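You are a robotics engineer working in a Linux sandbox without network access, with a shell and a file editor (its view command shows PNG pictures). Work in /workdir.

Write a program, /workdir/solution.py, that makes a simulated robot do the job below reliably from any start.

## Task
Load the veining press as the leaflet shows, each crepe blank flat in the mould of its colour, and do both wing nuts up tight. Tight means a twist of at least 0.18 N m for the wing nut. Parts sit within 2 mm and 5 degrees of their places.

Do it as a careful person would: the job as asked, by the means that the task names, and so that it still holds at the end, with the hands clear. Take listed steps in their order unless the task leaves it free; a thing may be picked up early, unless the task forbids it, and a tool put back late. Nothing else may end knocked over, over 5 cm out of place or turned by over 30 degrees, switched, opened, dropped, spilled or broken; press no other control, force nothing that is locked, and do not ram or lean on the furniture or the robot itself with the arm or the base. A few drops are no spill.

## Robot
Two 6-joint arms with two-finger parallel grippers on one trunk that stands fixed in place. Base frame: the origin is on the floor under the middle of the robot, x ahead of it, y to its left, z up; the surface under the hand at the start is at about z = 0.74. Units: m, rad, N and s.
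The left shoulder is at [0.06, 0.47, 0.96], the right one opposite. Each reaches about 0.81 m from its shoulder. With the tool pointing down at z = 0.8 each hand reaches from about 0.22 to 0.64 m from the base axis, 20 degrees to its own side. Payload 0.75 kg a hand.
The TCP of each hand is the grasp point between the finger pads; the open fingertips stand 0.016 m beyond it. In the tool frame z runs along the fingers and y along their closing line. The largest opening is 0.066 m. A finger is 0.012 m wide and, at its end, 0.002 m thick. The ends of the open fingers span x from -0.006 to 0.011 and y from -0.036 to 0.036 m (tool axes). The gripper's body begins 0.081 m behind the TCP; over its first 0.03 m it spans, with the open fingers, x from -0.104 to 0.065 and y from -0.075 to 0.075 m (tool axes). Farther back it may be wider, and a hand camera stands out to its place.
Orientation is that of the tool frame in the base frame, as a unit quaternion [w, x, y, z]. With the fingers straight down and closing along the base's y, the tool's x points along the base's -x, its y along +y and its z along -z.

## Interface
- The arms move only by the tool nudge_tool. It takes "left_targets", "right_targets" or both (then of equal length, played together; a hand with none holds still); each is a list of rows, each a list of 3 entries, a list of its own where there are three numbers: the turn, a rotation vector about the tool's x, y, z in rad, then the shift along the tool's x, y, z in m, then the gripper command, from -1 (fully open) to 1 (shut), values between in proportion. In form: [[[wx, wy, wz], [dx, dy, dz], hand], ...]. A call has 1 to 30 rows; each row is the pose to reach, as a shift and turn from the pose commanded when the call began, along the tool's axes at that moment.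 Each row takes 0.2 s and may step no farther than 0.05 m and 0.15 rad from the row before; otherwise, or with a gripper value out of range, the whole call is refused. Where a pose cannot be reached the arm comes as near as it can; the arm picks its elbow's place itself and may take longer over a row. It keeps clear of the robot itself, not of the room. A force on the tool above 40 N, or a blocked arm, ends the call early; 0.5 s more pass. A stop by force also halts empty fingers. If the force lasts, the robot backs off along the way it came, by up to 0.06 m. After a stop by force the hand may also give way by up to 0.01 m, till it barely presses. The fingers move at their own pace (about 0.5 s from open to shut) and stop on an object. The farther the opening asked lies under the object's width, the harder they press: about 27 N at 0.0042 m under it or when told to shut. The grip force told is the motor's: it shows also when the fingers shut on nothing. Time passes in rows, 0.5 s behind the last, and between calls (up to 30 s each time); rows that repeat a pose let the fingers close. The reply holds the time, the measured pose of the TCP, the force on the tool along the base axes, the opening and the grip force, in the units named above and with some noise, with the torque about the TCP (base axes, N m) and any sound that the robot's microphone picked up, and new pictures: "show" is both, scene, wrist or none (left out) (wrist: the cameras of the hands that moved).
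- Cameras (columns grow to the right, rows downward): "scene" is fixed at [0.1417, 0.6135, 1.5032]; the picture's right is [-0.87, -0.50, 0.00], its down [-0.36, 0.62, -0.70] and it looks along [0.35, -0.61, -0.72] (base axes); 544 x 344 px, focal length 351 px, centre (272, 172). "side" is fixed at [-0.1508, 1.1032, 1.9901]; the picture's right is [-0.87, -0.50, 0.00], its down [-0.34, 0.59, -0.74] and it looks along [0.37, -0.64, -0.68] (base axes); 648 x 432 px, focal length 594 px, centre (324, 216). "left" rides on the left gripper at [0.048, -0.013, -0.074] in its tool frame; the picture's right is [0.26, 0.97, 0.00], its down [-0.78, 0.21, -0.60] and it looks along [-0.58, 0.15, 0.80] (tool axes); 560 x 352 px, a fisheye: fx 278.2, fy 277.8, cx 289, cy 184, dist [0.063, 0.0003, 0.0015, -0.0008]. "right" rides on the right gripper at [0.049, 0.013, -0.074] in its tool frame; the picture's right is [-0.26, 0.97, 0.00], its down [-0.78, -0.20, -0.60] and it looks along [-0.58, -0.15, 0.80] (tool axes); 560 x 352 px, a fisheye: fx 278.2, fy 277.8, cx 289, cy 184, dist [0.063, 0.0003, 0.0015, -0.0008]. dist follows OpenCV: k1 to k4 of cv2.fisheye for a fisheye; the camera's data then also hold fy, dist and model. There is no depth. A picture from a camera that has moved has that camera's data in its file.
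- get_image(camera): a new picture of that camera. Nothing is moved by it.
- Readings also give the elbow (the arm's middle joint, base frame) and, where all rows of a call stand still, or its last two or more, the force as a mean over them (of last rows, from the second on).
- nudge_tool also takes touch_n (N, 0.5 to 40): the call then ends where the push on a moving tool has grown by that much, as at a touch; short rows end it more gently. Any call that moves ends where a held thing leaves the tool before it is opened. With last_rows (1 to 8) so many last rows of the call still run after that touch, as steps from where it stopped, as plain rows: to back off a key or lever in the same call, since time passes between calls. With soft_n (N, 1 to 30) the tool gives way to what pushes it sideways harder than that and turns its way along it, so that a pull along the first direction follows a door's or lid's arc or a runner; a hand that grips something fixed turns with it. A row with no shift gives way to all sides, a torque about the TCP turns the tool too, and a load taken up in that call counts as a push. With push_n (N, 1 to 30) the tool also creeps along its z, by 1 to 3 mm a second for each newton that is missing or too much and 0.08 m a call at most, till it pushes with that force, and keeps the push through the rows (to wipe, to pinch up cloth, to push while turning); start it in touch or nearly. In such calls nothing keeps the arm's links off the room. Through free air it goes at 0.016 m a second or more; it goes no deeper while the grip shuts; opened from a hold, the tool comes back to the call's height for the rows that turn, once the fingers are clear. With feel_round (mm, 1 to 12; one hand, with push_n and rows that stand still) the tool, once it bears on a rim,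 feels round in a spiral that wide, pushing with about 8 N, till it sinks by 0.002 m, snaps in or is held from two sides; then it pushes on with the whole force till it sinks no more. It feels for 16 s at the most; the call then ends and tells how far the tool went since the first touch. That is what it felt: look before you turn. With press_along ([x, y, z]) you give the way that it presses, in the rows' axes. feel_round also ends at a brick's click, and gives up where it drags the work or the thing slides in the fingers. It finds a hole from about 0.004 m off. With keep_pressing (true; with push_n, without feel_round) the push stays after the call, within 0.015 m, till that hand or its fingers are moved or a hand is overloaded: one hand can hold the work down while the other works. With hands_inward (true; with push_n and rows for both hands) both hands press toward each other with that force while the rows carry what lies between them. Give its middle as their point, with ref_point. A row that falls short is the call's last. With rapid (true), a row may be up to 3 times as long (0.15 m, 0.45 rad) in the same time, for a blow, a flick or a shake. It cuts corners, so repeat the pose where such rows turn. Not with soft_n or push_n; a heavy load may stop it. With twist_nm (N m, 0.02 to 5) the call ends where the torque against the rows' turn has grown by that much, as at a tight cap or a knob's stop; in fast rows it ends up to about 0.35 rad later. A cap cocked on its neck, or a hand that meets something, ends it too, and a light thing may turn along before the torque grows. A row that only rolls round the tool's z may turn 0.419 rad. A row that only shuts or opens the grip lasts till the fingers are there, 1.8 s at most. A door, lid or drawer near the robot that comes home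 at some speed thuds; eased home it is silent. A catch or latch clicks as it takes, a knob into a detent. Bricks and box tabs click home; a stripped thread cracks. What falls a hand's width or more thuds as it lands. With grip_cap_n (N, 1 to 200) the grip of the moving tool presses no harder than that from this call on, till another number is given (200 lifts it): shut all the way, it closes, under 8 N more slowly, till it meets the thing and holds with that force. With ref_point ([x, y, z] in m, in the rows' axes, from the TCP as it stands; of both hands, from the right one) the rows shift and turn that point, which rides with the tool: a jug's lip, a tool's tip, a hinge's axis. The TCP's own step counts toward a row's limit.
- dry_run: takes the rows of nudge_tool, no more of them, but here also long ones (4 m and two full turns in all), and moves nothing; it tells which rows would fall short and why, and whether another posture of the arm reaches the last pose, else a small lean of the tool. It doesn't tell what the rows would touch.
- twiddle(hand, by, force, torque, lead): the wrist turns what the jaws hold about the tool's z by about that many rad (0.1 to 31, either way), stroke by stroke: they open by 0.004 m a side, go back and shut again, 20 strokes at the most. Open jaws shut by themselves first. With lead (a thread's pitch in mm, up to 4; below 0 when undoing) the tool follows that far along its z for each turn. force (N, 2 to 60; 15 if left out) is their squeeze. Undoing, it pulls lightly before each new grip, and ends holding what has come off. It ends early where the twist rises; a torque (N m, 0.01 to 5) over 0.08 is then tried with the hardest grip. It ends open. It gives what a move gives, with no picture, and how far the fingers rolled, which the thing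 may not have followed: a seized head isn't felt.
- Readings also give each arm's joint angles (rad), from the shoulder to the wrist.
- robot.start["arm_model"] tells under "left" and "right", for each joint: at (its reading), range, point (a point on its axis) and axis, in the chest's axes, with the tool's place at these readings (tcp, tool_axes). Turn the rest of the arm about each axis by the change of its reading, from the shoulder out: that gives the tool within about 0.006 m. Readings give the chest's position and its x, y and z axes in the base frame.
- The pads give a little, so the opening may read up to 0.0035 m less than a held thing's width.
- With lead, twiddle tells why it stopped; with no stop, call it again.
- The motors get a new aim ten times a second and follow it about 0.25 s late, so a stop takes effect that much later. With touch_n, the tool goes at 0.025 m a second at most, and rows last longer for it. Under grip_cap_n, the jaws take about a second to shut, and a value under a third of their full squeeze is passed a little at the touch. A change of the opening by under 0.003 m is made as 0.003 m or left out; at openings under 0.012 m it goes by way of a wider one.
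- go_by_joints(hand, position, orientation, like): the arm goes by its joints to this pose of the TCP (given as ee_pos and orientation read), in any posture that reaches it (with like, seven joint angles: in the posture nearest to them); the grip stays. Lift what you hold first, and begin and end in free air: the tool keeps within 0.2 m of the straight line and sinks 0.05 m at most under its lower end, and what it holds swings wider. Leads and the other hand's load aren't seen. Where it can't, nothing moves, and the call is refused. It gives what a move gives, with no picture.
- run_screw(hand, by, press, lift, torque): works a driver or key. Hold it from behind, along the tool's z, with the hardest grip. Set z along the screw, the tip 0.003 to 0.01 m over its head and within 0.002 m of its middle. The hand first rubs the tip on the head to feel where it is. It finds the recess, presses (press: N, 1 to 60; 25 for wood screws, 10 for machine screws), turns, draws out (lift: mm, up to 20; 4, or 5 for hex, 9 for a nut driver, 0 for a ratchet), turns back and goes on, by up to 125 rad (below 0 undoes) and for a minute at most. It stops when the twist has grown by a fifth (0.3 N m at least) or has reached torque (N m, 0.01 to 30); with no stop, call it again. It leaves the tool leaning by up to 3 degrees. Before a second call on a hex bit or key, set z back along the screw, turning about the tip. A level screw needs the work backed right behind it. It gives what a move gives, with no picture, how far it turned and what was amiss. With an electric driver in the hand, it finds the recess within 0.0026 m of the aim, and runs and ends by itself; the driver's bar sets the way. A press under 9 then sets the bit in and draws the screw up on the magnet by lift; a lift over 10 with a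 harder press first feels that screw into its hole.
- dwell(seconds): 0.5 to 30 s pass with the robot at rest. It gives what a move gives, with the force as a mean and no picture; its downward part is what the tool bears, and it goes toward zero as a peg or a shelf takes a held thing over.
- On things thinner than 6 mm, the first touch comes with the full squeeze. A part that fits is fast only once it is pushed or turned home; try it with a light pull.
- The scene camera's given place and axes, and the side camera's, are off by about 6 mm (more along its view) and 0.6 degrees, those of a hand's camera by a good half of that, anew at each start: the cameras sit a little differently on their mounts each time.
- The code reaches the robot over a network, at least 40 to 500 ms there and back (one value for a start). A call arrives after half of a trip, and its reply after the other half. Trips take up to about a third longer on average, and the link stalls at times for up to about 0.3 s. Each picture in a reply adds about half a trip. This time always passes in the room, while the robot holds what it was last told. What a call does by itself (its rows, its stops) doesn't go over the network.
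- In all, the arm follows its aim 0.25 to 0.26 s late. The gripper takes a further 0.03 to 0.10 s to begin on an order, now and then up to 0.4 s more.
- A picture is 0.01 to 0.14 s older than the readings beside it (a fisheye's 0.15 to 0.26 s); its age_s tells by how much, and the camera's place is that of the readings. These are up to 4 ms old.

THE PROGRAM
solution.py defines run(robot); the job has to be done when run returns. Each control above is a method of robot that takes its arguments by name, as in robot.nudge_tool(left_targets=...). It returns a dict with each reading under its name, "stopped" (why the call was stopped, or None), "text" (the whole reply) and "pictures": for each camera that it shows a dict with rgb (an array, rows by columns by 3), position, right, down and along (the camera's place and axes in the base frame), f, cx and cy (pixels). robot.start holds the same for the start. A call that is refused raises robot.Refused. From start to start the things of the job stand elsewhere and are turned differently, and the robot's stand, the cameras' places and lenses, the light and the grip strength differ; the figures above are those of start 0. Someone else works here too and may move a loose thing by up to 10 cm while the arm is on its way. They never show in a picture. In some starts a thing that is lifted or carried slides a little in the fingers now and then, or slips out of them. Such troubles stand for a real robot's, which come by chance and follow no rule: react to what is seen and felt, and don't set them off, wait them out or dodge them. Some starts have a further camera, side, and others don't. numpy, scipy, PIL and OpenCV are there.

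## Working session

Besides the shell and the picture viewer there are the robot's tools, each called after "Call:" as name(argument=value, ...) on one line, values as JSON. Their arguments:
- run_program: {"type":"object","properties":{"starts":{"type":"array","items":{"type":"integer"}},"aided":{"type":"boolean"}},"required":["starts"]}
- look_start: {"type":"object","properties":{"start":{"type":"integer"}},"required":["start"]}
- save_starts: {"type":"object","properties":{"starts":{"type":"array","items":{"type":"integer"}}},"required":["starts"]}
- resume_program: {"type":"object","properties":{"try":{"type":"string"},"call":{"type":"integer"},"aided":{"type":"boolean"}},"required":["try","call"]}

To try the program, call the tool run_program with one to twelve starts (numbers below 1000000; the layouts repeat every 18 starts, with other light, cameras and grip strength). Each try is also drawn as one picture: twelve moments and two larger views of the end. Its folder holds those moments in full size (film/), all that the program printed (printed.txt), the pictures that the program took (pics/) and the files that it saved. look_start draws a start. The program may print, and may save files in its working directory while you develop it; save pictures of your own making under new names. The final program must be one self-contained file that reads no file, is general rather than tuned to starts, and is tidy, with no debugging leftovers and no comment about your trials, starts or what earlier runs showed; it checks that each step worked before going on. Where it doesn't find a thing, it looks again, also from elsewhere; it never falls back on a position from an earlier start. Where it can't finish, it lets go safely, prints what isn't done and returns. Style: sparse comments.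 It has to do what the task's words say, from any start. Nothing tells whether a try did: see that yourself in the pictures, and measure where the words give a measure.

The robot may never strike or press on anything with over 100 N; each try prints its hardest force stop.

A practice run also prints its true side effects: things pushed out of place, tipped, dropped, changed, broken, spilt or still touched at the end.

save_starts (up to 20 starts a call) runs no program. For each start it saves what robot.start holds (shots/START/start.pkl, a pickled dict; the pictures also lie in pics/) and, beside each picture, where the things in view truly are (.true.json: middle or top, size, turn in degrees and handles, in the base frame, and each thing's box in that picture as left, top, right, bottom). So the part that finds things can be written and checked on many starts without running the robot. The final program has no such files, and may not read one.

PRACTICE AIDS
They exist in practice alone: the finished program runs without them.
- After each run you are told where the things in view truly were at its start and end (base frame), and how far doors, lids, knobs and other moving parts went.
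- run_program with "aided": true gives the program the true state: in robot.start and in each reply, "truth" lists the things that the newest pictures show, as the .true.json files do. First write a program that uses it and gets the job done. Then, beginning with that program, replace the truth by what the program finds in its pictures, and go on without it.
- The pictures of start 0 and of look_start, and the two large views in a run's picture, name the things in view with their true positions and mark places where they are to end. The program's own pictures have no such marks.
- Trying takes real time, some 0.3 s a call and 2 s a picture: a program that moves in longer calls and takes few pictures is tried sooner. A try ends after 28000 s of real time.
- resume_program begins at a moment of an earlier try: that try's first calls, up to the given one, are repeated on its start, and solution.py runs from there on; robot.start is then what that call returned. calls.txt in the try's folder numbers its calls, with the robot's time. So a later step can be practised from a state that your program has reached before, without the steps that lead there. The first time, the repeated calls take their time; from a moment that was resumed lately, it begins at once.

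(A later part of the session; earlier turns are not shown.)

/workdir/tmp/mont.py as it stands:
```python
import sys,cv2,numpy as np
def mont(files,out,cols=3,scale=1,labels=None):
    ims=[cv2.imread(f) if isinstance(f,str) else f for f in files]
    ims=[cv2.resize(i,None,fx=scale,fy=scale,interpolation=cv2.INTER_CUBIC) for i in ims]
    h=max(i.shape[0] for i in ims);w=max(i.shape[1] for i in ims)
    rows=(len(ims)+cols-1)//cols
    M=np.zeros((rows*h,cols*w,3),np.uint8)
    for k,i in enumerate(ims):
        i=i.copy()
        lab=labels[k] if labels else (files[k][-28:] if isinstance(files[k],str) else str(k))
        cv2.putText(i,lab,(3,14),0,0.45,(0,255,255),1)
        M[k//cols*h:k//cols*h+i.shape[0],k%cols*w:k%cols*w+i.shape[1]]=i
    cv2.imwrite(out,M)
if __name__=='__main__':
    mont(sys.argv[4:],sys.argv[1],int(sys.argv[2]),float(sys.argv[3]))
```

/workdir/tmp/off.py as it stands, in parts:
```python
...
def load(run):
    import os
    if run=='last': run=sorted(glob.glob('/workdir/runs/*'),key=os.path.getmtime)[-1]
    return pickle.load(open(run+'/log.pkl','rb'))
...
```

```bash
cd /workdir; for s in 0 1 2 3 4 5; do echo "--- $s"; grep -E 'in_mould|TRUTH' runs/055_start$s/dbg.txt | cut -c1-330; done
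```

```text
--- 0
 674 #282 in_mould (310.4 -16.2 771.9 yaw 163.7 tilt 0.0 roll 0) [-0.76  0.67  0.62  0.23 -0.18  0.37]
 674 #283 TRUTH [('veining pres', [312.0, -16.0, 788.0], -16.0, 0), ('leaf mould', [312.0, -16.0, 769.0], 164.0, 0), ('wired leaf b', [314.0, -17.0, 773.0], -16.0, 0)]
 854 #369 in_mould (309.5 -15.0 785.9 yaw 164.0 tilt 0.0 roll 0) [-0.36  0.19  0.37  0.26  0.01 -0.26]
 854 #370 TRUTH [('veining pres', [312.0, -16.0, 788.0], -16.0, 0), ('petal mould', [311.0, -15.0, 783.0], 164.0, 0), ('wired petal ', [313.0, -15.0, 787.0], -16.0, 0)]
2907 #1454 TRUTH [('veining pres', [306.0, -26.0, 788.0], -17.0, 0), ('leaf mould', [307.0, -26.0, 769.0], 162.0, 0), ('wired leaf b', [308.0, -27.0, 773.0], -17.0, 0), ('petal mould', [306.0, -25.0, 783.0], 163.0, 0), ('wired petal ', [307.0, -26.0, 787.0], -17.0, 0), ('cover mould', [307.0, -27.0, 797.0], 163.0, 0), ('pressure
--- 1
 822 #361 in_mould (312.8 -15.2 771.9 yaw 160.7 tilt 0.0 roll 0) [-1.21 -0.09  0.63 -0.46 -0.12 -0.02]
 859 #382 in_mould (312.7 -15.2 772.2 yaw 160.7 tilt 0.0 roll 0) [-0.76 -0.12  0.97  0.47  0.51  0.25]
 859 #383 TRUTH [('veining pres', [313.0, -17.0, 788.0], -20.0, 0), ('leaf mould', [313.0, -17.0, 769.0], 160.0, 0), ('wired leaf b', [315.0, -18.0, 773.0], -19.0, 0)]
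1005 #458 in_mould (312.0 -15.6 786.3 yaw 160.5 tilt 0.0 roll 0) [-1.14 -0.67  0.61  0.25 -0.17 -0.08]
1039 #479 in_mould (312.0 -15.6 786.2 yaw 160.5 tilt 0.0 roll 0) [-0.79 -0.63  0.44  0.12  0.55 -0.09]
1039 #480 TRUTH [('veining pres', [313.0, -17.0, 788.0], -20.0, 0), ('petal mould', [312.0, -17.0, 783.0], 160.0, 0), ('wired petal ', [315.0, -18.0, 787.0], -20.0, 0)]
2482 #1339 TRUTH [('veining pres', [309.0, -20.0, 788.0], -19.0, 0), ('leaf mould', [309.0, -20.0, 769.0], 161.0, 0), ('wired leaf b', [312.0, -21.0, 773.0], -19.0, 0), ('petal mould', [309.0, -21.0, 783.0], 161.0, 0), ('wired petal ', [311.0, -21.0, 787.0], -19.0, 0), ('cover mould', [309.0, -20.0, 797.0], 161.0, 0), ('pressure
--- 2
 656 #289 in_mould (307.7 -32.0 771.7 yaw 169.4 tilt 0.0 roll 0) [-0.46  0.31  0.54 -0.02 -0.46 -0.4 ]
 656 #290 TRUTH [('veining pres', [313.0, -34.0, 788.0], -11.0, 0), ('leaf mould', [313.0, -34.0, 769.0], 169.0, 0), ('wired leaf b', [315.0, -35.0, 773.0], -11.0, 0)]
1032 #490 TRUTH [('veining pres', [312.0, -33.0, 788.0], -11.0, 0), ('petal mould', [312.0, -32.0, 783.0], 169.0, 0), ('wired petal ', [371.0, 22.0, 741.0], -9.0, 0)]
1044 #496 TRUTH [('veining pres', [312.0, -33.0, 788.0], -11.0, 0), ('leaf mould', [313.0, -34.0, 769.0], 169.0, 0), ('wired leaf b', [314.0, -35.0, 773.0], -11.0, 0), ('petal mould', [312.0, -32.0, 783.0], 169.0, 0), ('wired petal ', [371.0, 22.0, 741.0], -9.0, 0), ('cover mould', [674.0, 233.0, 773.0], -87.0, 0), ('pressure pl
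--- 3
 680 #312 in_mould (317.7 1.4 771.9 yaw 157.9 tilt 0.0 roll 0) [-1.24  0.57  0.49  1.51 -0.47  0.33]
 721 #337 in_mould (317.9 1.4 771.9 yaw 157.9 tilt 0.0 roll 0) [-1.66 -0.81  0.52 -2.4   0.75  0.33]
 763 #361 in_mould (317.8 1.1 772.0 yaw 157.9 tilt 0.0 roll 0) [-0.98 -0.85  0.55  1.88 -0.18  0.39]
 806 #387 in_mould (317.8 1.1 771.6 yaw 157.8 tilt 0.0 roll 0) [-0.96 -2.05  0.28  2.73 -0.11  0.42]
 849 #414 in_mould (317.8 1.3 771.7 yaw 157.9 tilt 0.0 roll 0) [-0.3  -0.79  0.67 -0.95 -0.37  0.07]
 849 #415 TRUTH [('veining pres', [330.0, -8.0, 788.0], -23.0, 0), ('leaf mould', [330.0, -9.0, 769.0], 156.0, 0), ('wired leaf b', [332.0, -9.0, 773.0], -23.0, 0)]
1032 #513 in_mould (317.4 0.9 785.9 yaw 158.2 tilt 0.0 roll 0) [-1.05 -1.39  0.08 -2.28  1.01 -0.63]
1079 #539 in_mould (317.5 0.9 785.6 yaw 158.3 tilt 0.0 roll 0) [-1.03 -1.44  0.11 -0.36  0.51 -0.36]
1124 #565 in_mould (317.5 0.7 785.9 yaw 158.2 tilt 0.0 roll 0) [-1.07 -1.52  0.37 -0.18  0.14 -0.25]
1163 #590 in_mould (317.5 0.7 785.8 yaw 158.2 tilt 0.0 roll 0) [-0.92 -1.03  0.39  0.78  0.56 -0.15]
1203 #615 in_mould (317.7 0.8 785.8 yaw 158.2 tilt 0.0 roll 0) [-0.36 -0.42  0.06  0.32  0.24 -0.31]
1203 #616 TRUTH [('veining pres', [330.0, -8.0, 788.0], -23.0, 0), ('petal mould', [329.0, -9.0, 783.0], 157.0, 0), ('wired petal ', [331.0, -9.0, 787.0], -24.0, 0)]
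2288 #1249 TRUTH [('veining pres', [330.0, -9.0, 788.0], -24.0, 0), ('leaf mould', [330.0, -9.0, 769.0], 156.0, 0), ('wired leaf b', [331.0, -9.0, 773.0], -24.0, 0), ('petal mould', [329.0, -10.0, 783.0], 156.0, 0), ('wired petal ', [331.0, -10.0, 787.0], -24.0, 0), ('cover mould', [330.0, -10.0, 797.0], 156.0, 0), ('pressure pl
--- 4
 739 #358 in_mould (309.4 -21.9 772.0 yaw 166.9 tilt 0.0 roll 0) [-1.27  0.15  0.07 -0.85 -0.54  0.22]
 779 #384 in_mould (309.3 -22.0 772.0 yaw 166.9 tilt 0.0 roll 0) [-0.95 -0.45  0.36 -0.21 -0.56 -0.03]
 779 #385 TRUTH [('veining pres', [310.0, -22.0, 788.0], -13.0, 0), ('leaf mould', [311.0, -23.0, 769.0], 167.0, 0), ('wired leaf b', [313.0, -23.0, 773.0], -13.0, 0)]
 960 #475 in_mould (307.9 -20.7 786.2 yaw 166.7 tilt 0.0 roll 0) [-0.95 -0.    0.29 -0.27  0.06 -0.43]
 960 #476 TRUTH [('veining pres', [310.0, -22.0, 788.0], -13.0, 0), ('petal mould', [310.0, -22.0, 783.0], 167.0, 0), ('wired petal ', [312.0, -22.0, 787.0], -14.0, 0)]
1095 #550 TRUTH [('veining pres', [310.0, -22.0, 788.0], -13.0, 0), ('leaf mould', [311.0, -23.0, 769.0], 167.0, 0), ('wired leaf b', [313.0, -23.0, 773.0], -13.0, 0), ('petal mould', [310.0, -22.0, 783.0], 167.0, 0), ('wired petal ', [312.0, -22.0, 787.0], -14.0, 0), ('cover mould', [685.0, 247.0, 773.0], -92.0, 0), ('pressure 
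--- 5
 763 #334 in_mould (317.9 -8.8 772.2 yaw 147.4 tilt 0.0 roll 0) [ 0.81 -0.34  0.36  0.6   0.19  0.26]
 763 #335 TRUTH [('veining pres', [331.0, -13.0, 788.0], -33.0, 0), ('leaf mould', [331.0, -13.0, 769.0], 147.0, 0), ('wired leaf b', [330.0, -12.0, 773.0], 147.0, 0)]
1027 #464 in_mould (317.4 -8.1 786.4 yaw 147.6 tilt 0.0 roll 0) [ 1.11 -0.52  0.42  0.12  0.56 -0.22]
1069 #485 in_mould (317.5 -8.1 786.4 yaw 147.5 tilt 0.0 roll 0) [ 1.27 -0.52  0.44 -0.24  0.54 -0.09]
1108 #509 in_mould (317.4 -8.0 786.4 yaw 147.6 tilt 0.0 roll 0) [-0.97  0.81  0.58  0.11  0.12 -0.19]
1153 #535 in_mould (317.5 -8.0 786.6 yaw 147.6 tilt 0.0 roll 0) [-1.43  1.83  0.47 -1.45  0.2   0.05]
1194 #557 in_mould (317.4 -7.9 786.5 yaw 147.6 tilt 0.0 roll 0) [ 0.22 -0.42  0.36 -0.78  0.41 -0.05]
1194 #558 TRUTH [('veining pres', [331.0, -12.0, 788.0], -33.0, 0), ('petal mould', [331.0, -12.0, 783.0], 147.0, 0), ('wired petal ', [330.0, -12.0, 787.0], 147.0, 0)]
2011 #967 TRUTH [('veining pres', [331.0, -12.0, 788.0], -33.0, 0), ('leaf mould', [331.0, -12.0, 769.0], 147.0, 0), ('wired leaf b', [330.0, -11.0, 773.0], 147.0, 0), ('petal mould', [331.0, -12.0, 783.0], 147.0, 0), ('wired petal ', [330.0, -12.0, 787.0], 147.0, 0), ('cover mould', [331.0, -11.0, 797.0], -33.0, 0), ('pressure 
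```

```bash
cd /workdir; for s in 0 1 2 3 4 5; do echo "--- $s"; grep -E '!!|STOP' runs/055_start$s/dbg.txt | cut -c1-200; done; cat tmp/off.py
```

```text
--- 0
 975 #426   STOP left stopped in row 9 (left hand): the held thing left the tool; the commanded pose is now the measured one
 976 #427 !! TROUBLE the left arm was stopped on its way
1287 #589 !! TROUBLE the fingers missed the wing nut
1315 #602 !! TROUBLE the right arm does not reach
1359 #625 !! TROUBLE the fingers missed the wing nut
1401 #646   STOP right stopped in row 4 (right hand): the held thing left the tool; the commanded pose is now the measured one
1403 #648 !! TROUBLE the wing nut is not in the fingers as it was
1453 #672   STOP right stopped in row 2 (right hand): the held thing left the tool; the commanded pose is now the measured one
1458 #675 !! TROUBLE the fingers missed the wing nut
1508 #701 !! TROUBLE the fingers missed the wing nut
1582 #736 !! TROUBLE the fingers missed the wing nut
1973 #943   STOP right stopped in row 9 (right hand): the torque grew by the amount asked; the commanded pose is now the measured one
2127 #1027   STOP right stopped in row 4 (right hand): the held thing left the tool; the commanded pose is now the measured one
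2130 #1030 !! TROUBLE the wing nut is not in the fingers as it was
2233 #1083   STOP right stopped in row 5 (right hand): the held thing left the tool; the commanded pose is now the measured one
2234 #1084 !! TROUBLE the right arm was stopped on its way
2328 #1137 !! TROUBLE the wing nut is not in the fingers as it was
2406 #1171 !! TROUBLE the wing nut is not in the fingers as it was
2741 #1355   STOP right stopped in row 10 (right hand): the torque grew by the amount asked; the commanded pose is now the measured one
--- 1
1442 #719 !! TROUBLE the fingers missed the wing nut
1490 #744 !! TROUBLE the fingers missed the wing nut
1783 #912 !! TROUBLE a wing nut is not between the fingers
1921 #995 !! TROUBLE a wing nut is not between the fingers
1958 #1014   STOP right stopped in row 13 (right hand): the torque grew by the amount asked; the commanded pose is now the measured one
2333 #1242   STOP right stopped in row 10 (right hand): the torque grew by the amount asked; the commanded pose is now the measured one
--- 2
 892 #420   STOP right stopped in row 15 (right hand): the held thing left the tool; the commanded pose is now the measured one
 893 #421 !! TROUBLE the right arm was stopped on its way
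 924 #437 !! TROUBLE the petal blank can't be taken as it lies
 941 #445 !! TROUBLE the petal blank can't be taken as it lies
 958 #454 !! TROUBLE the petal blank can't be taken as it lies
 980 #464 !! TROUBLE the petal blank can't be taken as it lies
 997 #472 !! TROUBLE the petal blank can't be taken as it lies
1013 #481 !! TROUBLE the petal blank can't be taken as it lies
1032 #489 !! TROUBLE the petal blank can't be taken as it lies
--- 3
 500 #215   STOP left stopped in row 5 (left hand): the held thing left the tool; the commanded pose is now the measured one
 501 #216 !! TROUBLE the left arm was stopped on its way
1579 #867 !! TROUBLE the washer would not go over the studs
1780 #977   STOP right stopped in row 2 (right hand): the held thing left the tool; the commanded pose is now the measured one
1785 #980 !! TROUBLE the fingers missed the wing nut
1830 #1006 !! TROUBLE the fingers missed the wing nut
1878 #1032 !! TROUBLE the fingers missed the wing nut
1969 #1076 !! TROUBLE the fingers missed the wing nut
2018 #1106 !! TROUBLE the fingers missed the wing nut
2191 #1194 !! TROUBLE the fingers missed the wing nut
2234 #1218 !! TROUBLE the fingers missed the wing nut
2280 #1243 !! TROUBLE the fingers missed the wing nut
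--- 4
 976 #482 !! TROUBLE the cover mould can't be taken as it lies
 994 #491 !! TROUBLE the cover mould can't be taken as it lies
1010 #499 !! TROUBLE the cover mould can't be taken as it lies
1026 #507 !! TROUBLE the cover mould can't be taken as it lies
1041 #516 !! TROUBLE the cover mould can't be taken as it lies
1056 #526 !! TROUBLE the cover mould can't be taken as it lies
1070 #535 !! TROUBLE the cover mould can't be taken as it lies
1086 #544 !! TROUBLE the cover mould can't be taken as it lies
--- 5
 616 #255   STOP right stopped in row 11 (right hand): the held thing left the tool; the commanded pose is now the measured one
 617 #256 !! TROUBLE the right arm was stopped on its way
 638 #268 !! TROUBLE the leaf blank is no longer where it was
 670 #287 !! TROUBLE the leaf blank is not in the fingers as it was
 906 #399   STOP right stopped in row 21 (right hand): the held thing left the tool; the commanded pose is now the measured one
 907 #400 !! TROUBLE the right arm was stopped on its way
 936 #416 !! TROUBLE the petal blank can't be taken as it lies
1647 #783 !! TROUBLE the wing nut is not in the fingers as it was
1695 #806 !! TROUBLE the wing nut is not in the fingers as it was
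1743 #830 !! TROUBLE the wing nut is not in the fingers as it was
1782 #850   STOP right stopped in row 5 (right hand): the held thing left the tool; the commanded pose is now the measured one
1784 #852 !! TROUBLE the wing nut is not in the fingers as it was
1828 #873   STOP right stopped in row 10 (right hand): the held thing left the tool; the commanded pose is now the measured one
1829 #874 !! TROUBLE the right arm was stopped on its way
1902 #909 !! TROUBLE the fingers missed the wing nut
1950 #933 !! TROUBLE the fingers missed the wing nut
2002 #961 !! TROUBLE the fingers missed the wing nut
import pickle,sys,time,glob
sys.path.insert(0,'/workdir/tmp')
from mont import mont
for f in sorted(glob.glob('/workdir/src/p[0-4]*.py')): exec(compile(open(f).read(),f,'exec'))
np.set_printoptions(precision=2,suppress=True,linewidth=200)
def err(a,b): return np.r_[(a[:3,3]-b[:3,3])*1e3,np.degrees(rotvec(a@inverse(b)))]
class R:
    def __init__(s,start): s.start=start
def draw(view,items=(),sc=1,mask=False):
    im=np.clip(view.image[...,::-1]*170,0,255).astype(np.uint8)
    if mask: im[view.clear<0.5]=(80,0,80)
    im=cv2.resize(im,None,fx=sc,fy=sc,interpolation=cv2.INTER_CUBIC)
    for shape,pose in items:
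        E=shape.edges(apply(inverse(pose),view.place()[:3,3]))
        for u in view.project(apply(pose,E[:,:3])):
            x,y=np.round((u+.5)*sc-.5).astype(int)
            if 0<=x<im.shape[1] and 0<=y<im.shape[0]: im[y,x]=(0,0,255) if shape.colour not in('magenta',) else (255,255,0)
    return im
class FakeArm(Arm):
    def __init__(s,d,errors=None):
        s.side=d['side'];s.sign=1 if s.side=='left' else -1;s.shoulder=np.array([0.06,0.47*s.sign,0.96]);s.errors=d['errors'] if errors is None else errors
        s.errors=np.pad(s.errors,(0,21-len(s.errors)))
        s.seat=d['seat'];s.table_tones=d['tones'];s.opening=d['opening']
        s.q=d['q'] if 'q' in d else solve_joints(s.shoulder,camera_of(d['pic'])@inverse(s.seat))
def load(run):
    import os
    if run=='last': run=sorted(glob.glob('/workdir/runs/*'),key=os.path.getmtime)[-1]
    return pickle.load(open(run+'/log.pkl','rb'))
def view_at(L,n,side=None,errors=None):
    d=[v for v in L['views'] if v['n']<=n and v['seat'] is not None and side in(None,v['side'])][-1]
    if np.ndim(d['pic']['rgb'])<3: d=dict(d,pic=dict(d['pic'],rgb=cv2.imdecode(d['pic']['rgb'],1)))
    v=View(d['pic'],FakeArm(d,errors));v.n=d['n'];v.opening=d['opening'];return v
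def views_in(L,a,b):
    ns=[v['n'] for v in L['views'] if a<=v['n']<=b and v['seat'] is not None]
    return [view_at(L,n) for n in ns if n+1 not in ns]
def crop(view,items,centre,half,sc):
    im=draw(view,items,sc);u=((view.project(np.array(centre))+.5)*sc).astype(int);h=half*sc
    im=cv2.copyMakeBorder(im,h,h,h,h,0);u=np.clip(u,0,[im.shape[1]-2*h,im.shape[0]-2*h]);return im[u[1]:u[1]+2*h,u[0]:u[0]+2*h]
```

```bash
cd /workdir; awk '$1>=1700' runs/055_start3/dbg.txt | cut -c1-200 | head -70; python3 -c "
import json,glob
f=sorted(glob.glob('shots/1/pics/*scene*.true.json')+glob.glob('shots/1/*scene*.true.json'));print(f)
for t in json.load(open(f[0])):
    if 'blank' in t['name'] or 'leaf' in t['name']: print(t)
"
```

```text
1701 #937 measure right pressure plate -> (318.1 0.7 804.0 yaw 158.1 tilt 0.0 roll 0)
1701 #937 locate_top right (318.1 0.7 740.0 yaw 158.1 tilt 0.0 roll 0) moved [ 0.26 -1.09 -0.22] strain -0.001
1709 #941 locate_press right (319.5 5.6 740.0 yaw 154.5 tilt 0.0 roll 0) moved [ 1.66  3.88 -3.77] strain -0.001
1720 #947    at [-0.23 -0.11  1.16] open 21.3
1722 #949    at [-0.52 -0.3  -5.61] open 21.3
1739 #958 measure right washer -> (378.7 -23.8 818.8 yaw 46.9 tilt 1.1 roll -0)
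1739 #958 == put_washer_1 OK
1756 #964 measure right wing nut -> (609.2 -438.4 748.6 yaw 10.2 tilt 90.0 roll 18)
1756 #964 pick wing nut at (609.2 -438.4 748.6 yaw 10.2 tilt 90.0 roll 18) toolz [ 0.27  0.25 -0.93] tooly [0.94 0.17 0.31] seat [15.68  0.   18.33] (np.float64(0.04780000000000042), 7, np.float64(0.0
1780 #977   STOP right stopped in row 2 (right hand): the held thing left the tool; the commanded pose is now the measured one
1785 #980 !! TROUBLE the fingers missed the wing nut
1788 #983 recover right -> None
1805 #991 measure right wing nut -> (621.8 -439.2 748.0 yaw 7.9 tilt 90.0 roll -18)
1805 #991 pick wing nut at (621.8 -439.2 748.0 yaw 7.9 tilt 90.0 roll -18) toolz [ 0.18  0.65 -0.74] tooly [-0.82  0.51  0.25] seat [-3.08 10.61 22.02] (np.float64(0.04461309100168424), 7, np.float64(
1830 #1006 !! TROUBLE the fingers missed the wing nut
1834 #1009 recover right -> None
1851 #1016 measure right wing nut -> (634.4 -446.2 748.5 yaw 8.0 tilt 89.9 roll -18)
1851 #1016 pick wing nut at (634.4 -446.2 748.5 yaw 8.0 tilt 89.9 roll -18) toolz [ 0.02  0.45 -0.89] tooly [-0.82  0.51  0.24] seat [-4.11 10.61 18.78] (np.float64(0.044613091001684174), 7, np.float6
1878 #1032 !! TROUBLE the fingers missed the wing nut
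1882 #1035 recover right -> None
1898 #1043 measure right wing nut -> None
1920 #1052 measure right wing nut -> None
1940 #1061 measure right wing nut -> (641.8 -449.7 747.9 yaw 17.9 tilt 89.9 roll -18)
1940 #1061 find right wing nut -> (641.8 -449.7 747.9 yaw 17.9 tilt 89.9 roll -18)
1940 #1061 pick wing nut at (641.8 -449.7 747.9 yaw 17.9 tilt 89.9 roll -18) toolz [ 0.12  0.59 -0.8 ] tooly [-0.84  0.49  0.24] seat [-2.04 11.2  20.  ] (np.float64(0.042320679637193916), 7, np.float
1969 #1076 !! TROUBLE the fingers missed the wing nut
1972 #1079 recover right -> None
1989 #1087 measure right wing nut -> (648.9 -450.9 748.2 yaw 31.3 tilt 90.0 roll -18)
1989 #1087 pick wing nut at (648.9 -450.9 748.2 yaw 31.3 tilt 90.0 roll -18) toolz [ 0.13 -0.48 -0.87] tooly [ 0.84  0.51 -0.16] seat [14.04 -0.    5.91] (np.float64(0.04723121172985766), 7, np.float6
2018 #1106 !! TROUBLE the fingers missed the wing nut
2021 #1109 recover right -> None
2045 #1119 measure right wing nut -> (658.1 -456.2 748.1 yaw 39.8 tilt 89.9 roll -17)
2045 #1119 pick wing nut at (658.1 -456.2 748.1 yaw 39.8 tilt 89.9 roll -17) toolz [ 0.26  0.29 -0.92] tooly [ 0.75 -0.66  0.  ] seat [ 0.83 -5.93 15.63] (np.float64(0.04387570855399155), 7, np.float6
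2071 #1132    held wing nut m 0.81 moved [-3.09 -0.11 -0.15  3.65  7.89 -6.67]
2071 #1132    picked open 10.6 vs plan [-1.21  0.38 -1.19  4.05  7.01 -6.75]
2071 #1132 setting_down nut (298.9 -365.3 753.6 yaw 140.7 tilt 37.2 roll -19) toolz [ 0.16  0.79 -0.59]
2091 #1141 put_aside right -> None
2105 #1148 measure right wing nut -> (304.4 -355.0 752.8 yaw 142.1 tilt 122.0 roll -0)
2105 #1148 pick wing nut at (304.4 -355.0 752.8 yaw 142.1 tilt 122.0 roll -0) toolz [ 0. -0. -1.] tooly [-0.79  0.61 -0.  ] seat [13.56 -0.    3.59] (np.float64(0.047800000000000134), 7, np.float64(0.
2130 #1163    held: LOST
2130 #1163    picked open 38.4 vs plan [-1.65 -4.41  0.48 -0.64  0.9   0.49]
2130 #1163 setting_down None
2130 #1163 setting_down nut (340.0 -360.0 747.9 yaw 22.5 tilt 85.9 roll -0) toolz [ 0.22 -0.56 -0.8 ]
2148 #1172 put_aside right -> None
2165 #1180 measure right wing nut -> (341.3 -356.9 748.1 yaw 29.5 tilt 90.0 roll -18)
2165 #1180 pick wing nut at (341.3 -356.9 748.1 yaw 29.5 tilt 90.0 roll -18) toolz [-0.36  0.02 -0.93] tooly [ 0.83  0.47 -0.31] seat [15.68  0.   18.32] (np.float64(0.047800000000000106), 7, np.float
2191 #1194 !! TROUBLE the fingers missed the wing nut
2194 #1197 recover right -> None
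2208 #1204 measure right wing nut -> (344.4 -355.2 748.2 yaw 30.3 tilt 89.4 roll -18)
2208 #1204 pick wing nut at (344.4 -355.2 748.2 yaw 30.3 tilt 89.4 roll -18) toolz [-0.36  0.02 -0.93] tooly [ 0.82  0.48 -0.31] seat [15.65  0.   18.25] (np.float64(0.047800000000000106), 7, np.float
2234 #1218 !! TROUBLE the fingers missed the wing nut
2238 #1221 recover right -> None
2252 #1228 measure right wing nut -> (345.0 -354.9 748.4 yaw 30.6 tilt 89.9 roll -18)
2252 #1228 pick wing nut at (345.0 -354.9 748.4 yaw 30.6 tilt 89.9 roll -18) toolz [-0.36  0.02 -0.93] tooly [ 0.82  0.48 -0.31] seat [15.68  0.   18.32] (np.float64(0.04780000000000003), 7, np.float6
2280 #1243 !! TROUBLE the fingers missed the wing nut
2280 #1243 == put_nut_0 FAILED
2283 #1246 recover right -> None
2288 #1248 == withdraw OK
2288 #1249 TRUTH [('veining pres', [330.0, -9.0, 788.0], -24.0, 0), ('leaf mould', [330.0, -9.0, 769.0], 156.0, 0), ('wired leaf b', [331.0, -9.0, 773.0], -24.0, 0), ('petal mould', [329.0, -10.0, 783
2288 #1249 cpu 128
['shots/1/pics/000_scene.true.json']Traceback (most recent call last):
  File "<string>", line 5, in <module>
    if 'blank' in t['name'] or 'leaf' in t['name']: print(t)
                  ~^^^^^^^^
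TypeError: string indices must be integers, not 'str'
```

```bash
cd /workdir; python3 -c "
import json
d=json.load(open('shots/1/pics/000_scene.true.json'));print(d.keys() if isinstance(d,dict) else '')
for t in d['things'] if 'things' in d else []:
    if 'blank' in t['name'] or 'leaf' in t['name'] or 'nut' in t['name']: print(t)
"; cat dev/e36.py; cat tmp/emb.py; ls runs/055_start3 | head -40; sed -n 975,982p runs/055_start3/calls.txt | cut -c1-200; for s in 0 1 5; do echo "--- $s"; grep -E 'pick wing|picked|!!|held|setting_down|measure right wing' runs/055_start$s/dbg.txt | awk '$1>1150' | cut -c1-165; done
```

```text
dict_keys(['time_s', 'things'])
{'name': 'leaf mould', 'centre': [0.564, 0.377, 0.773], 'size': [0.16, 0.05, 0.014], 'yaw': -86.0, 'tilt': 0, 'foot_top_z': [0.766, 0.78], 'box': [129, 213, 196, 275]}
{'name': 'wired leaf blank', 'centre': [0.682, -0.205, 0.767], 'size': [0.084, 0.03, 0.003], 'yaw': -90.0, 'tilt': 0, 'foot_top_z': [0.766, 0.769], 'box': [262, 109, 276, 120]}
{'name': 'wired petal blank', 'centre': [0.617, -0.205, 0.767], 'size': [0.084, 0.03, 0.003], 'yaw': -90.0, 'tilt': 0, 'foot_top_z': [0.766, 0.769], 'box': [278, 115, 292, 126]}
{'name': 'wing nut', 'centre': [0.532, -0.089, 0.75], 'size': [0.039, 0.016, 0.021], 'yaw': 25.0, 'tilt': 0, 'foot_top_z': [0.74, 0.761], 'box': [281, 147, 294, 155]}
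{'name': 'wing nut', 'centre': [0.51, -0.302, 0.766], 'size': [0.039, 0.016, 0.021], 'yaw': -11.0, 'tilt': 90, 'foot_top_z': [0.758, 0.774], 'box': [323, 114, 334, 121]}
{'name': 'blank board', 'centre': [0.582, -0.205, 0.755], 'size': [0.21, 0.27, 0.031], 'yaw': -90.0, 'tilt': 0, 'foot_top_z': [0.74, 0.771], 'box': [242, 101, 345, 161]}

@guarded
def run(robot):
    J=restore(robot,STATE);arm=J.right;J.washered=[0,1];J.board_home=flat(0.5829,-0.2016,TABLE,-np.pi/2)
    for k in list(J.loose): del J.loose[k]
    for step in [(J.note_nuts,),(J.put_nut,0),(J.put_nut,1),(J.check_nut,0),(J.return_board,),(J.withdraw,)]:
        if not J.persist(*step): break
import sys,base64,zlib
b=base64.b64encode(zlib.compress(open(sys.argv[1],'rb').read())).decode()
open('/workdir/dev/state.py','w').write('\nimport base64,zlib\nSTATE=_pk.loads(zlib.decompress(base64.b64decode("%s")))\n'%b)
bring_board.pkl
bring_press.pkl
calls.txt
dbg.txt
film
film.png
lay_blank_leaf_blank.pkl
lay_blank_petal_blank.pkl
log.pkl
note_nuts.pkl
pics
printed.txt
put_nut_0.pkl
put_washer_0.pkl
put_washer_1.pkl
solution.py
stack_plate_cover_mould.pkl
stack_plate_leaf_mould.pkl
stack_plate_petal_mould.pkl
stack_plate_pressure_plate.pkl
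survey_left.pkl
survey_right.pkl
withdraw.pkl
975 1775.6 s nudge_tool
976 1776.6 s nudge_tool
977 1780.0 s nudge_tool
978 1781.3 s nudge_tool
979 1783.5 s nudge_tool
980 1784.8 s nudge_tool
981 1786.2 s nudge_tool
982 1787.1 s go_by_joints
--- 0
1198 #542    picked open 22.8 vs plan [-0.31 -0.01  0.34 -0.09 -2.26 -0.06]
1260 #574 measure right wing nut -> (593.2 -177.4 766.1 yaw -94.9 tilt 89.9 roll -17)
1260 #574 pick wing nut at (593.2 -177.4 766.1 yaw -94.9 tilt 89.9 roll -17) toolz [ 0.22  0.27 -0.94] tooly [-0.08 -0.95 -0.29] seat [15.67  0.   17.94] (np.float64
1287 #589 !! TROUBLE the fingers missed the wing nut
1306 #599 measure right wing nut -> (594.0 -173.6 766.1 yaw -104.9 tilt 90.2 roll 23)
1306 #599 pick wing nut at (594.0 -173.6 766.1 yaw -104.9 tilt 90.2 roll 23) toolz [ 0.46 -0.45 -0.76] tooly [-0.24 -0.89  0.39] seat [13.23  0.   27.43] (np.float64
1315 #602 !! TROUBLE the right arm does not reach
1334 #612 measure right wing nut -> (594.0 -173.5 765.9 yaw -104.7 tilt 89.7 roll 23)
1334 #612 pick wing nut at (594.0 -173.5 765.9 yaw -104.7 tilt 89.7 roll 23) toolz [ 0.46 -0.45 -0.76] tooly [ 0.23  0.89 -0.39] seat [-13.16   0.    27.52] (np.floa
1359 #625 !! TROUBLE the fingers missed the wing nut
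1382 #636 measure right wing nut -> (600.3 -179.3 766.1 yaw -119.8 tilt 90.3 roll 23)
1382 #636 pick wing nut at (600.3 -179.3 766.1 yaw -119.8 tilt 90.3 roll 23) toolz [ 0.35 -0.23 -0.91] tooly [ 0.18 -0.93  0.31] seat [ 4.24 10.61 18.68] (np.float64
1401 #646   STOP right stopped in row 4 (right hand): the held thing left the tool; the commanded pose is now the measured one
1403 #648 !! TROUBLE the wing nut is not in the fingers as it was
1430 #661 measure right wing nut -> (599.3 -184.9 766.1 yaw -114.2 tilt 90.0 roll -18)
1430 #661 pick wing nut at (599.3 -184.9 766.1 yaw -114.2 tilt 90.0 roll -18) toolz [ 0.31  0.2  -0.93] tooly [-0.39 -0.87 -0.31] seat [15.68 -0.   18.36] (np.float6
1453 #672   STOP right stopped in row 2 (right hand): the held thing left the tool; the commanded pose is now the measured one
1458 #675 !! TROUBLE the fingers missed the wing nut
1483 #688 measure right wing nut -> (606.2 -176.6 766.1 yaw -119.6 tilt 90.3 roll 23)
1483 #688 pick wing nut at (606.2 -176.6 766.1 yaw -119.6 tilt 90.3 roll 23) toolz [ 0.35 -0.23 -0.91] tooly [-0.19  0.93 -0.31] seat [ -4.23 -10.61  18.68] (np.floa
1508 #701 !! TROUBLE the fingers missed the wing nut
1533 #712 measure right wing nut -> None
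1555 #722 measure right wing nut -> (582.7 -120.0 748.1 yaw 16.2 tilt 90.0 roll -18)
1555 #722 pick wing nut at (582.7 -120.0 748.1 yaw 16.2 tilt 90.0 roll -18) toolz [-0.    0.53 -0.85] tooly [-0.89  0.39  0.24] seat [-3.8  10.61 19.87] (np.float64(
1582 #736 !! TROUBLE the fingers missed the wing nut
1601 #746 measure right wing nut -> (595.6 -122.9 747.9 yaw 28.7 tilt 90.0 roll -18)
1601 #746 pick wing nut at (595.6 -122.9 747.9 yaw 28.7 tilt 90.0 roll -18) toolz [ 0.26  0.14 -0.96] tooly [-0.48  0.88 -0.  ] seat [0.   6.   9.51] (np.float64(0.0
1629 #760    held wing nut m 0.78 moved [-2.56 -0.28 14.35  0.16 24.88 -0.98]
1629 #760    picked open 10.8 vs plan [-0.95 -1.05 16.65 -0.02 25.66 -0.88]
1629 #760 setting_down nut (301.4 -364.9 748.3 yaw 139.9 tilt 34.4 roll -30) toolz [-0.23  0.8  -0.56]
1668 #775 measure right wing nut -> (306.6 -372.6 740.8 yaw -160.8 tilt 0.0 roll -0)
1668 #775 pick wing nut at (306.6 -372.6 740.8 yaw -160.8 tilt 0.0 roll 0) toolz [ 0.  0. -1.] tooly [-0.33  0.94  0.  ] seat [ 0.  0. 19.] (0.03, 200)
1683 #783    picked open 14.9 vs plan [-1.01 -0.15  0.31 -0.01 -0.21 -0.2 ]
2052 #991 measure right wing nut -> None
2068 #999 measure right wing nut -> None
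2084 #1006 measure right wing nut -> None
2103 #1014 measure right wing nut -> (518.9 -369.5 740.1 yaw 4.5 tilt 0.0 roll 0)
2103 #1014 pick wing nut at (518.9 -369.5 740.1 yaw 4.5 tilt 0.0 roll 0) toolz [-0.02  0.29 -0.96] tooly [-1.   -0.08 -0.  ] seat [ 4.73 -0.   30.  ] (np.float64(0.0
2127 #1027   STOP right stopped in row 4 (right hand): the held thing left the tool; the commanded pose is now the measured one
2130 #1030 !! TROUBLE the wing nut is not in the fingers as it was
2150 #1041 measure right wing nut -> (520.4 -370.0 740.5 yaw -176.8 tilt 0.0 roll 0)
2150 #1041 pick wing nut at (520.4 -370.0 740.5 yaw -176.8 tilt 0.0 roll 0) toolz [-0.01  0.2  -0.98] tooly [ 1.    0.06 -0.  ] seat [-3.18 -0.   29.84] (np.float64(
2174 #1055    held: LOST
2174 #1055    picked open 37.4 vs plan [-1.06 -4.61  4.08  0.82 -0.49  0.01]
2174 #1055 setting_down nut (300.0 -360.0 740.0 yaw 0.0 tilt 0.0 roll -0) toolz [-0.01 -0.21 -0.98]
2211 #1073 measure right wing nut -> (293.9 -359.2 740.1 yaw -2.0 tilt 0.0 roll -0)
2211 #1073 pick wing nut at (293.9 -359.2 740.1 yaw -2.0 tilt 0.0 roll 0) toolz [ 0.  0. -1.] tooly [0.03 1.   0.  ] seat [ 0.  0. 19.] (0.03, 200)
2230 #1082    held wing nut m 0.59 moved [-0.5   0.13 -0.   -0.   -0.01 -0.17]
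2230 #1082    picked open 14.9 vs plan [-0.87 -0.27 -0.4   0.04 -0.04 -0.18]
2233 #1083   STOP right stopped in row 5 (right hand): the held thing left the tool; the commanded pose is now the measured one
2234 #1084 !! TROUBLE the right arm was stopped on its way
2253 #1096 measure right wing nut -> None
2272 #1105 measure right wing nut -> (317.7 -329.5 740.2 yaw -6.7 tilt 0.0 roll 0)
2272 #1105 pick wing nut at (317.7 -329.5 740.2 yaw -6.7 tilt 0.0 roll 0) toolz [ 0.  0. -1.] tooly [0.12 0.99 0.  ] seat [ 0.  0. 19.] (0.03, 200)
2289 #1116    picked open 14.9 vs plan [-0.54 -0.19 -0.35 -0.12  0.01 -0.34]
2307 #1122    held wing nut m 0.72 moved [-0.1  -0.21  2.23  2.25 11.62 -1.16]
2328 #1137    held: LOST
2328 #1137 !! TROUBLE the wing nut is not in the fingers as it was
2332 #1139 setting_down nut (300.0 -360.0 740.0 yaw 67.5 tilt 0.0 roll -0) toolz [ 0.05  0.2  -0.98]
2366 #1154 measure right wing nut -> (297.2 -361.0 740.4 yaw 91.0 tilt 0.0 roll -0)
2366 #1154 pick wing nut at (297.2 -361.0 740.4 yaw 91.0 tilt 0.0 roll 0) toolz [ 0.  0. -1.] tooly [-1.   -0.02  0.  ] seat [ 0.  0. 19.] (0.03, 200)
2387 #1165    held wing nut m 0.74 moved [-0.16  1.19 -0.01 -0.   -0.01  0.41]
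2387 #1165    picked open 14.9 vs plan [-0.64 -0.24  0.16  0.53  0.01  0.35]
2393 #1167    held: LOST
2398 #1169    held: LOST
2406 #1171    held: LOST
2406 #1171 !! TROUBLE the wing nut is not in the fingers as it was
2410 #1173 setting_down nut (300.0 -360.0 740.0 yaw 0.0 tilt 0.0 roll -0) toolz [ 0.    0.01 -1.  ]
2445 #1189 measure right wing nut -> (299.4 -360.2 740.7 yaw -23.0 tilt 0.0 roll -0)
2445 #1189 pick wing nut at (299.4 -360.2 740.7 yaw -23.0 tilt 0.0 roll 0) toolz [ 0.  0. -1.] tooly [0.39 0.92 0.  ] seat [ 0.  0. 19.] (0.03, 200)
2462 #1199    picked open 14.9 vs plan [-0.59 -0.17 -0.63 -0.11 -0.16 -0.65]
--- 1
1152 #543    held pressure plate m 0.89 moved [ 0.68 -1.21 -0.65  1.38  0.46 -0.01]
1152 #543    picked open 51.0 vs plan [ 0.44 -0.22 -0.18  1.19  0.21  0.11]
1239 #590    picked open 22.7 vs plan [ 0.16 -0.17  0.51  2.47  0.14 -0.1 ]
1263 #605    held washer m 0.96 moved [ 0.27  0.02 -0.    0.34  8.13  0.08]
1322 #643    picked open 22.7 vs plan [ 0.26 -0.16  0.14  1.72 -0.35 -0.03]
1350 #662    held washer m 0.96 moved [ 0.35  0.03 -0.   -0.55 13.24  0.15]
1365 #674    held washer m 0.96 moved [ 0.24 -0.06 -0.    0.44 10.66 -0.04]
1411 #704 measure right wing nut -> (503.9 -299.6 771.1 yaw -12.7 tilt 122.0 roll 0)
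1411 #704 pick wing nut at (503.9 -299.6 771.1 yaw -12.7 tilt 122.0 roll 0) toolz [ 0.29  0.63 -0.72] tooly [ 0.65 -0.69 -0.33] seat [  4.83 -10.61  20.5 ] (np.float
1442 #719 !! TROUBLE the fingers missed the wing nut
1462 #729 measure right wing nut -> (514.9 -295.0 766.3 yaw -29.5 tilt 90.7 roll -17)
1462 #729 pick wing nut at (514.9 -295.0 766.3 yaw -29.5 tilt 90.7 roll -17) toolz [-0.16  0.32 -0.94] tooly [ 0.83 -0.47 -0.3 ] seat [15.72  0.   17.94] (np.float64
1490 #744 !! TROUBLE the fingers missed the wing nut
1508 #754 measure right wing nut -> None
1528 #764 measure right wing nut -> (560.6 -300.3 771.2 yaw 111.9 tilt 122.0 roll 0)
1528 #764 pick wing nut at (560.6 -300.3 771.2 yaw 111.9 tilt 122.0 roll 0) toolz [-0.  0. -1.] tooly [-0.37  0.93  0.  ] seat [13.56  0.    3.59] (np.float64(0.0478
1546 #775    held wing nut m 0.87 moved [-0.29  0.6   2.08  0.69 -2.15 -0.26]
1546 #775    picked open 38.2 vs plan [-0.09 -0.32  2.3   0.58 -1.83 -0.01]
1546 #775 setting_down None
1546 #775 setting_down nut (340.0 -360.0 747.9 yaw 22.5 tilt 85.9 roll -0) toolz [ 0.22 -0.52 -0.83]
1579 #793 measure right wing nut -> (336.5 -357.6 748.2 yaw 22.9 tilt 89.9 roll 16)
1579 #793 pick wing nut at (336.5 -357.6 748.2 yaw 22.9 tilt 89.9 roll 16) toolz [ 0.17  0.29 -0.94] tooly [0.89 0.37 0.27] seat [15.68 -0.   17.57] (np.float64(0.04
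1602 #806    held wing nut m 0.66 moved [ 0.61 -1.54  0.01 -0.    0.01  4.54]
1602 #806    picked open 38.1 vs plan [2.33 0.51 1.71 1.46 0.38 3.86]
1602 #806 setting_down nut (341.3 -362.8 742.7 yaw -157.4 tilt 20.1 roll -1) toolz [-0.35  0.78 -0.52]
1637 #823 measure right wing nut -> (339.7 -364.2 740.8 yaw -152.3 tilt 0.0 roll -0)
1637 #823 pick wing nut at (339.7 -364.2 740.8 yaw -152.3 tilt 0.0 roll 0) toolz [ 0.  0. -1.] tooly [-0.47  0.89  0.  ] seat [ 0.  0. 19.] (0.03, 200)
1652 #833    picked open 14.7 vs plan [-1.74 -0.24 -0.45 -0.08 -0.22 -0.32]
1658 #835    held wing nut m 0.77 moved [-0.94  0.25  0.81 -1.13 -2.26 -0.13]
1783 #912 !! TROUBLE a wing nut is not between the fingers
1921 #995 !! TROUBLE a wing nut is not between the fingers
2022 #1057 measure right wing nut -> (532.4 -86.6 740.0 yaw -154.5 tilt 0.0 roll -0)
2022 #1057 pick wing nut at (532.4 -86.6 740.0 yaw -154.5 tilt 0.0 roll -0) toolz [ 0.09  0.04 -1.  ] tooly [-0.43  0.9  -0.  ] seat [ 0.7  -0.   16.53] (np.float64(
2045 #1072    held: LOST
2045 #1072    picked open 15.5 vs plan [ 0.31 -2.6   1.82 -0.02  0.04  0.06]
2045 #1072 setting_down nut (300.0 -360.0 740.0 yaw 0.0 tilt 0.0 roll 0) toolz [-0.1   0.   -0.99]
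2080 #1088 measure right wing nut -> (300.6 -362.2 740.5 yaw -179.9 tilt 0.0 roll -0)
2080 #1088 pick wing nut at (300.6 -362.2 740.5 yaw -179.9 tilt 0.0 roll 0) toolz [ 0.  0. -1.] tooly [-0.  1.  0.] seat [ 0.  0. 19.] (0.03, 200)
2092 #1096    picked open 14.7 vs plan [-0.51 -0.35  0.23  0.13 -0.02 -0.67]
--- 5
1239 #580    held cover mould m 1.00 moved [ 0.03 -2.18 -0.01 -0.31 -0.28 -0.17]
1239 #580    picked open 49.1 vs plan [-0.95  0.22  2.97 -0.82 -0.51 -0.16]
1251 #585    held cover mould m 0.99 moved [-0.44 -0.08  3.58  0.74  0.27 -0.04]
1264 #588    held cover mould m 1.00 moved [-0.86 -0.13  3.37  0.63  0.19  0.19]
1334 #628    held pressure plate m 0.97 moved [ 0.41 -0.24 -0.91 -1.37  0.4  -0.03]
1334 #628    picked open 51.2 vs plan [ 1.44  0.04 -0.35 -0.83 -0.16 -0.03]
1357 #635    held pressure plate m 0.89 moved [ 1.11 -0.09  2.78  1.96 -0.17  0.33]
1424 #675    picked open 22.7 vs plan [-0.55 -0.1   0.07  0.12 -0.38  0.11]
1431 #677    held washer m 1.00 moved [-2.88  0.03 -0.   -0.35  1.35  0.  ]
1495 #710    held washer m 0.96 moved [-0.65 -0.98 -0.    0.96 -0.67  0.01]
1495 #710    picked open 22.7 vs plan [-1.35 -0.11  0.48  0.96 -0.72 -0.12]
1557 #741 measure right wing nut -> (597.1 -450.5 748.1 yaw -141.7 tilt 90.1 roll -2)
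1557 #741 pick wing nut at (597.1 -450.5 748.1 yaw -141.7 tilt 90.1 roll -2) toolz [ 0.02 -0.2  -0.98] tooly [-1.    0.   -0.02] seat [  4.87 -10.61  10.63] (np.floa
1581 #755    held: LOST
1581 #755    picked open 31.5 vs plan [ 0.33  0.43  2.37 -0.32 -1.12  0.15]
1581 #755 setting_down nut (300.7 -365.0 748.2 yaw -178.6 tilt 34.4 roll -5) toolz [-0.1   0.7  -0.71]
1620 #772 measure right wing nut -> (292.7 -351.9 753.1 yaw -168.9 tilt 122.0 roll -0)
1620 #772 pick wing nut at (292.7 -351.9 753.1 yaw -168.9 tilt 122.0 roll -0) toolz [ 0.  0. -1.] tooly [-0.98 -0.19 -0.  ] seat [13.56  0.    3.59] (np.float64(0.04
1647 #783 !! TROUBLE the wing nut is not in the fingers as it was
1670 #795 measure right wing nut -> (292.9 -351.9 753.2 yaw -168.5 tilt 122.0 roll 0)
1670 #795 pick wing nut at (292.9 -351.9 753.2 yaw -168.5 tilt 122.0 roll 0) toolz [-0. -0. -1.] tooly [ 0.98  0.2  -0.  ] seat [-13.56   0.     3.59] (np.float64(0.
1695 #806 !! TROUBLE the wing nut is not in the fingers as it was
1720 #818 measure right wing nut -> (292.8 -351.8 753.1 yaw -168.9 tilt 122.0 roll -0)
1720 #818 pick wing nut at (292.8 -351.8 753.1 yaw -168.9 tilt 122.0 roll -0) toolz [ 0.  0. -1.] tooly [-0.98 -0.19 -0.  ] seat [13.56 -0.    3.59] (np.float64(0.04
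1743 #830 !! TROUBLE the wing nut is not in the fingers as it was
1767 #842 measure right wing nut -> (291.4 -351.3 753.6 yaw -168.4 tilt 122.0 roll 0)
1767 #842 pick wing nut at (291.4 -351.3 753.6 yaw -168.4 tilt 122.0 roll 0) toolz [-0. -0. -1.] tooly [ 0.98  0.2  -0.  ] seat [-13.56   0.     3.59] (np.float64(0.
1782 #850   STOP right stopped in row 5 (right hand): the held thing left the tool; the commanded pose is now the measured one
1784 #852 !! TROUBLE the wing nut is not in the fingers as it was
1807 #863 measure right wing nut -> (289.7 -354.8 740.4 yaw 5.0 tilt 0.0 roll -0)
1807 #863 pick wing nut at (289.7 -354.8 740.4 yaw 5.0 tilt 0.0 roll 0) toolz [ 0.  0. -1.] tooly [-0.09  1.    0.  ] seat [ 0.  0. 19.] (0.03, 200)
1824 #872    picked open 14.8 vs plan [-0.89 -0.11  0.06  0.03  0.   -0.55]
1828 #873   STOP right stopped in row 10 (right hand): the held thing left the tool; the commanded pose is now the measured one
1829 #874 !! TROUBLE the right arm was stopped on its way
1851 #886 measure right wing nut -> None
1871 #894 measure right wing nut -> (385.8 -161.9 747.9 yaw 17.1 tilt 91.1 roll -18)
1871 #894 pick wing nut at (385.8 -161.9 747.9 yaw 17.1 tilt 91.1 roll -18) toolz [-0.34  0.1  -0.93] tooly [ 0.91  0.28 -0.3 ] seat [15.74  0.   17.96] (np.float64(
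1902 #909 !! TROUBLE the fingers missed the wing nut
1922 #919 measure right wing nut -> (385.8 -161.6 748.2 yaw 17.2 tilt 90.0 roll -18)
1922 #919 pick wing nut at (385.8 -161.6 748.2 yaw 17.2 tilt 90.0 roll -18) toolz [-0.35  0.1  -0.93] tooly [ 0.91  0.28 -0.31] seat [15.68  0.   18.25] (np.float64(
1950 #933 !! TROUBLE the fingers missed the wing nut
1971 #944 measure right wing nut -> (385.3 -161.0 748.2 yaw 16.5 tilt 90.0 roll -18)
1971 #944 pick wing nut at (385.3 -161.0 748.2 yaw 16.5 tilt 90.0 roll -18) toolz [-0.34  0.1  -0.93] tooly [ 0.91  0.27 -0.31] seat [15.68 -0.   18.23] (np.float64(
2002 #961 !! TROUBLE the fingers missed the wing nut
```

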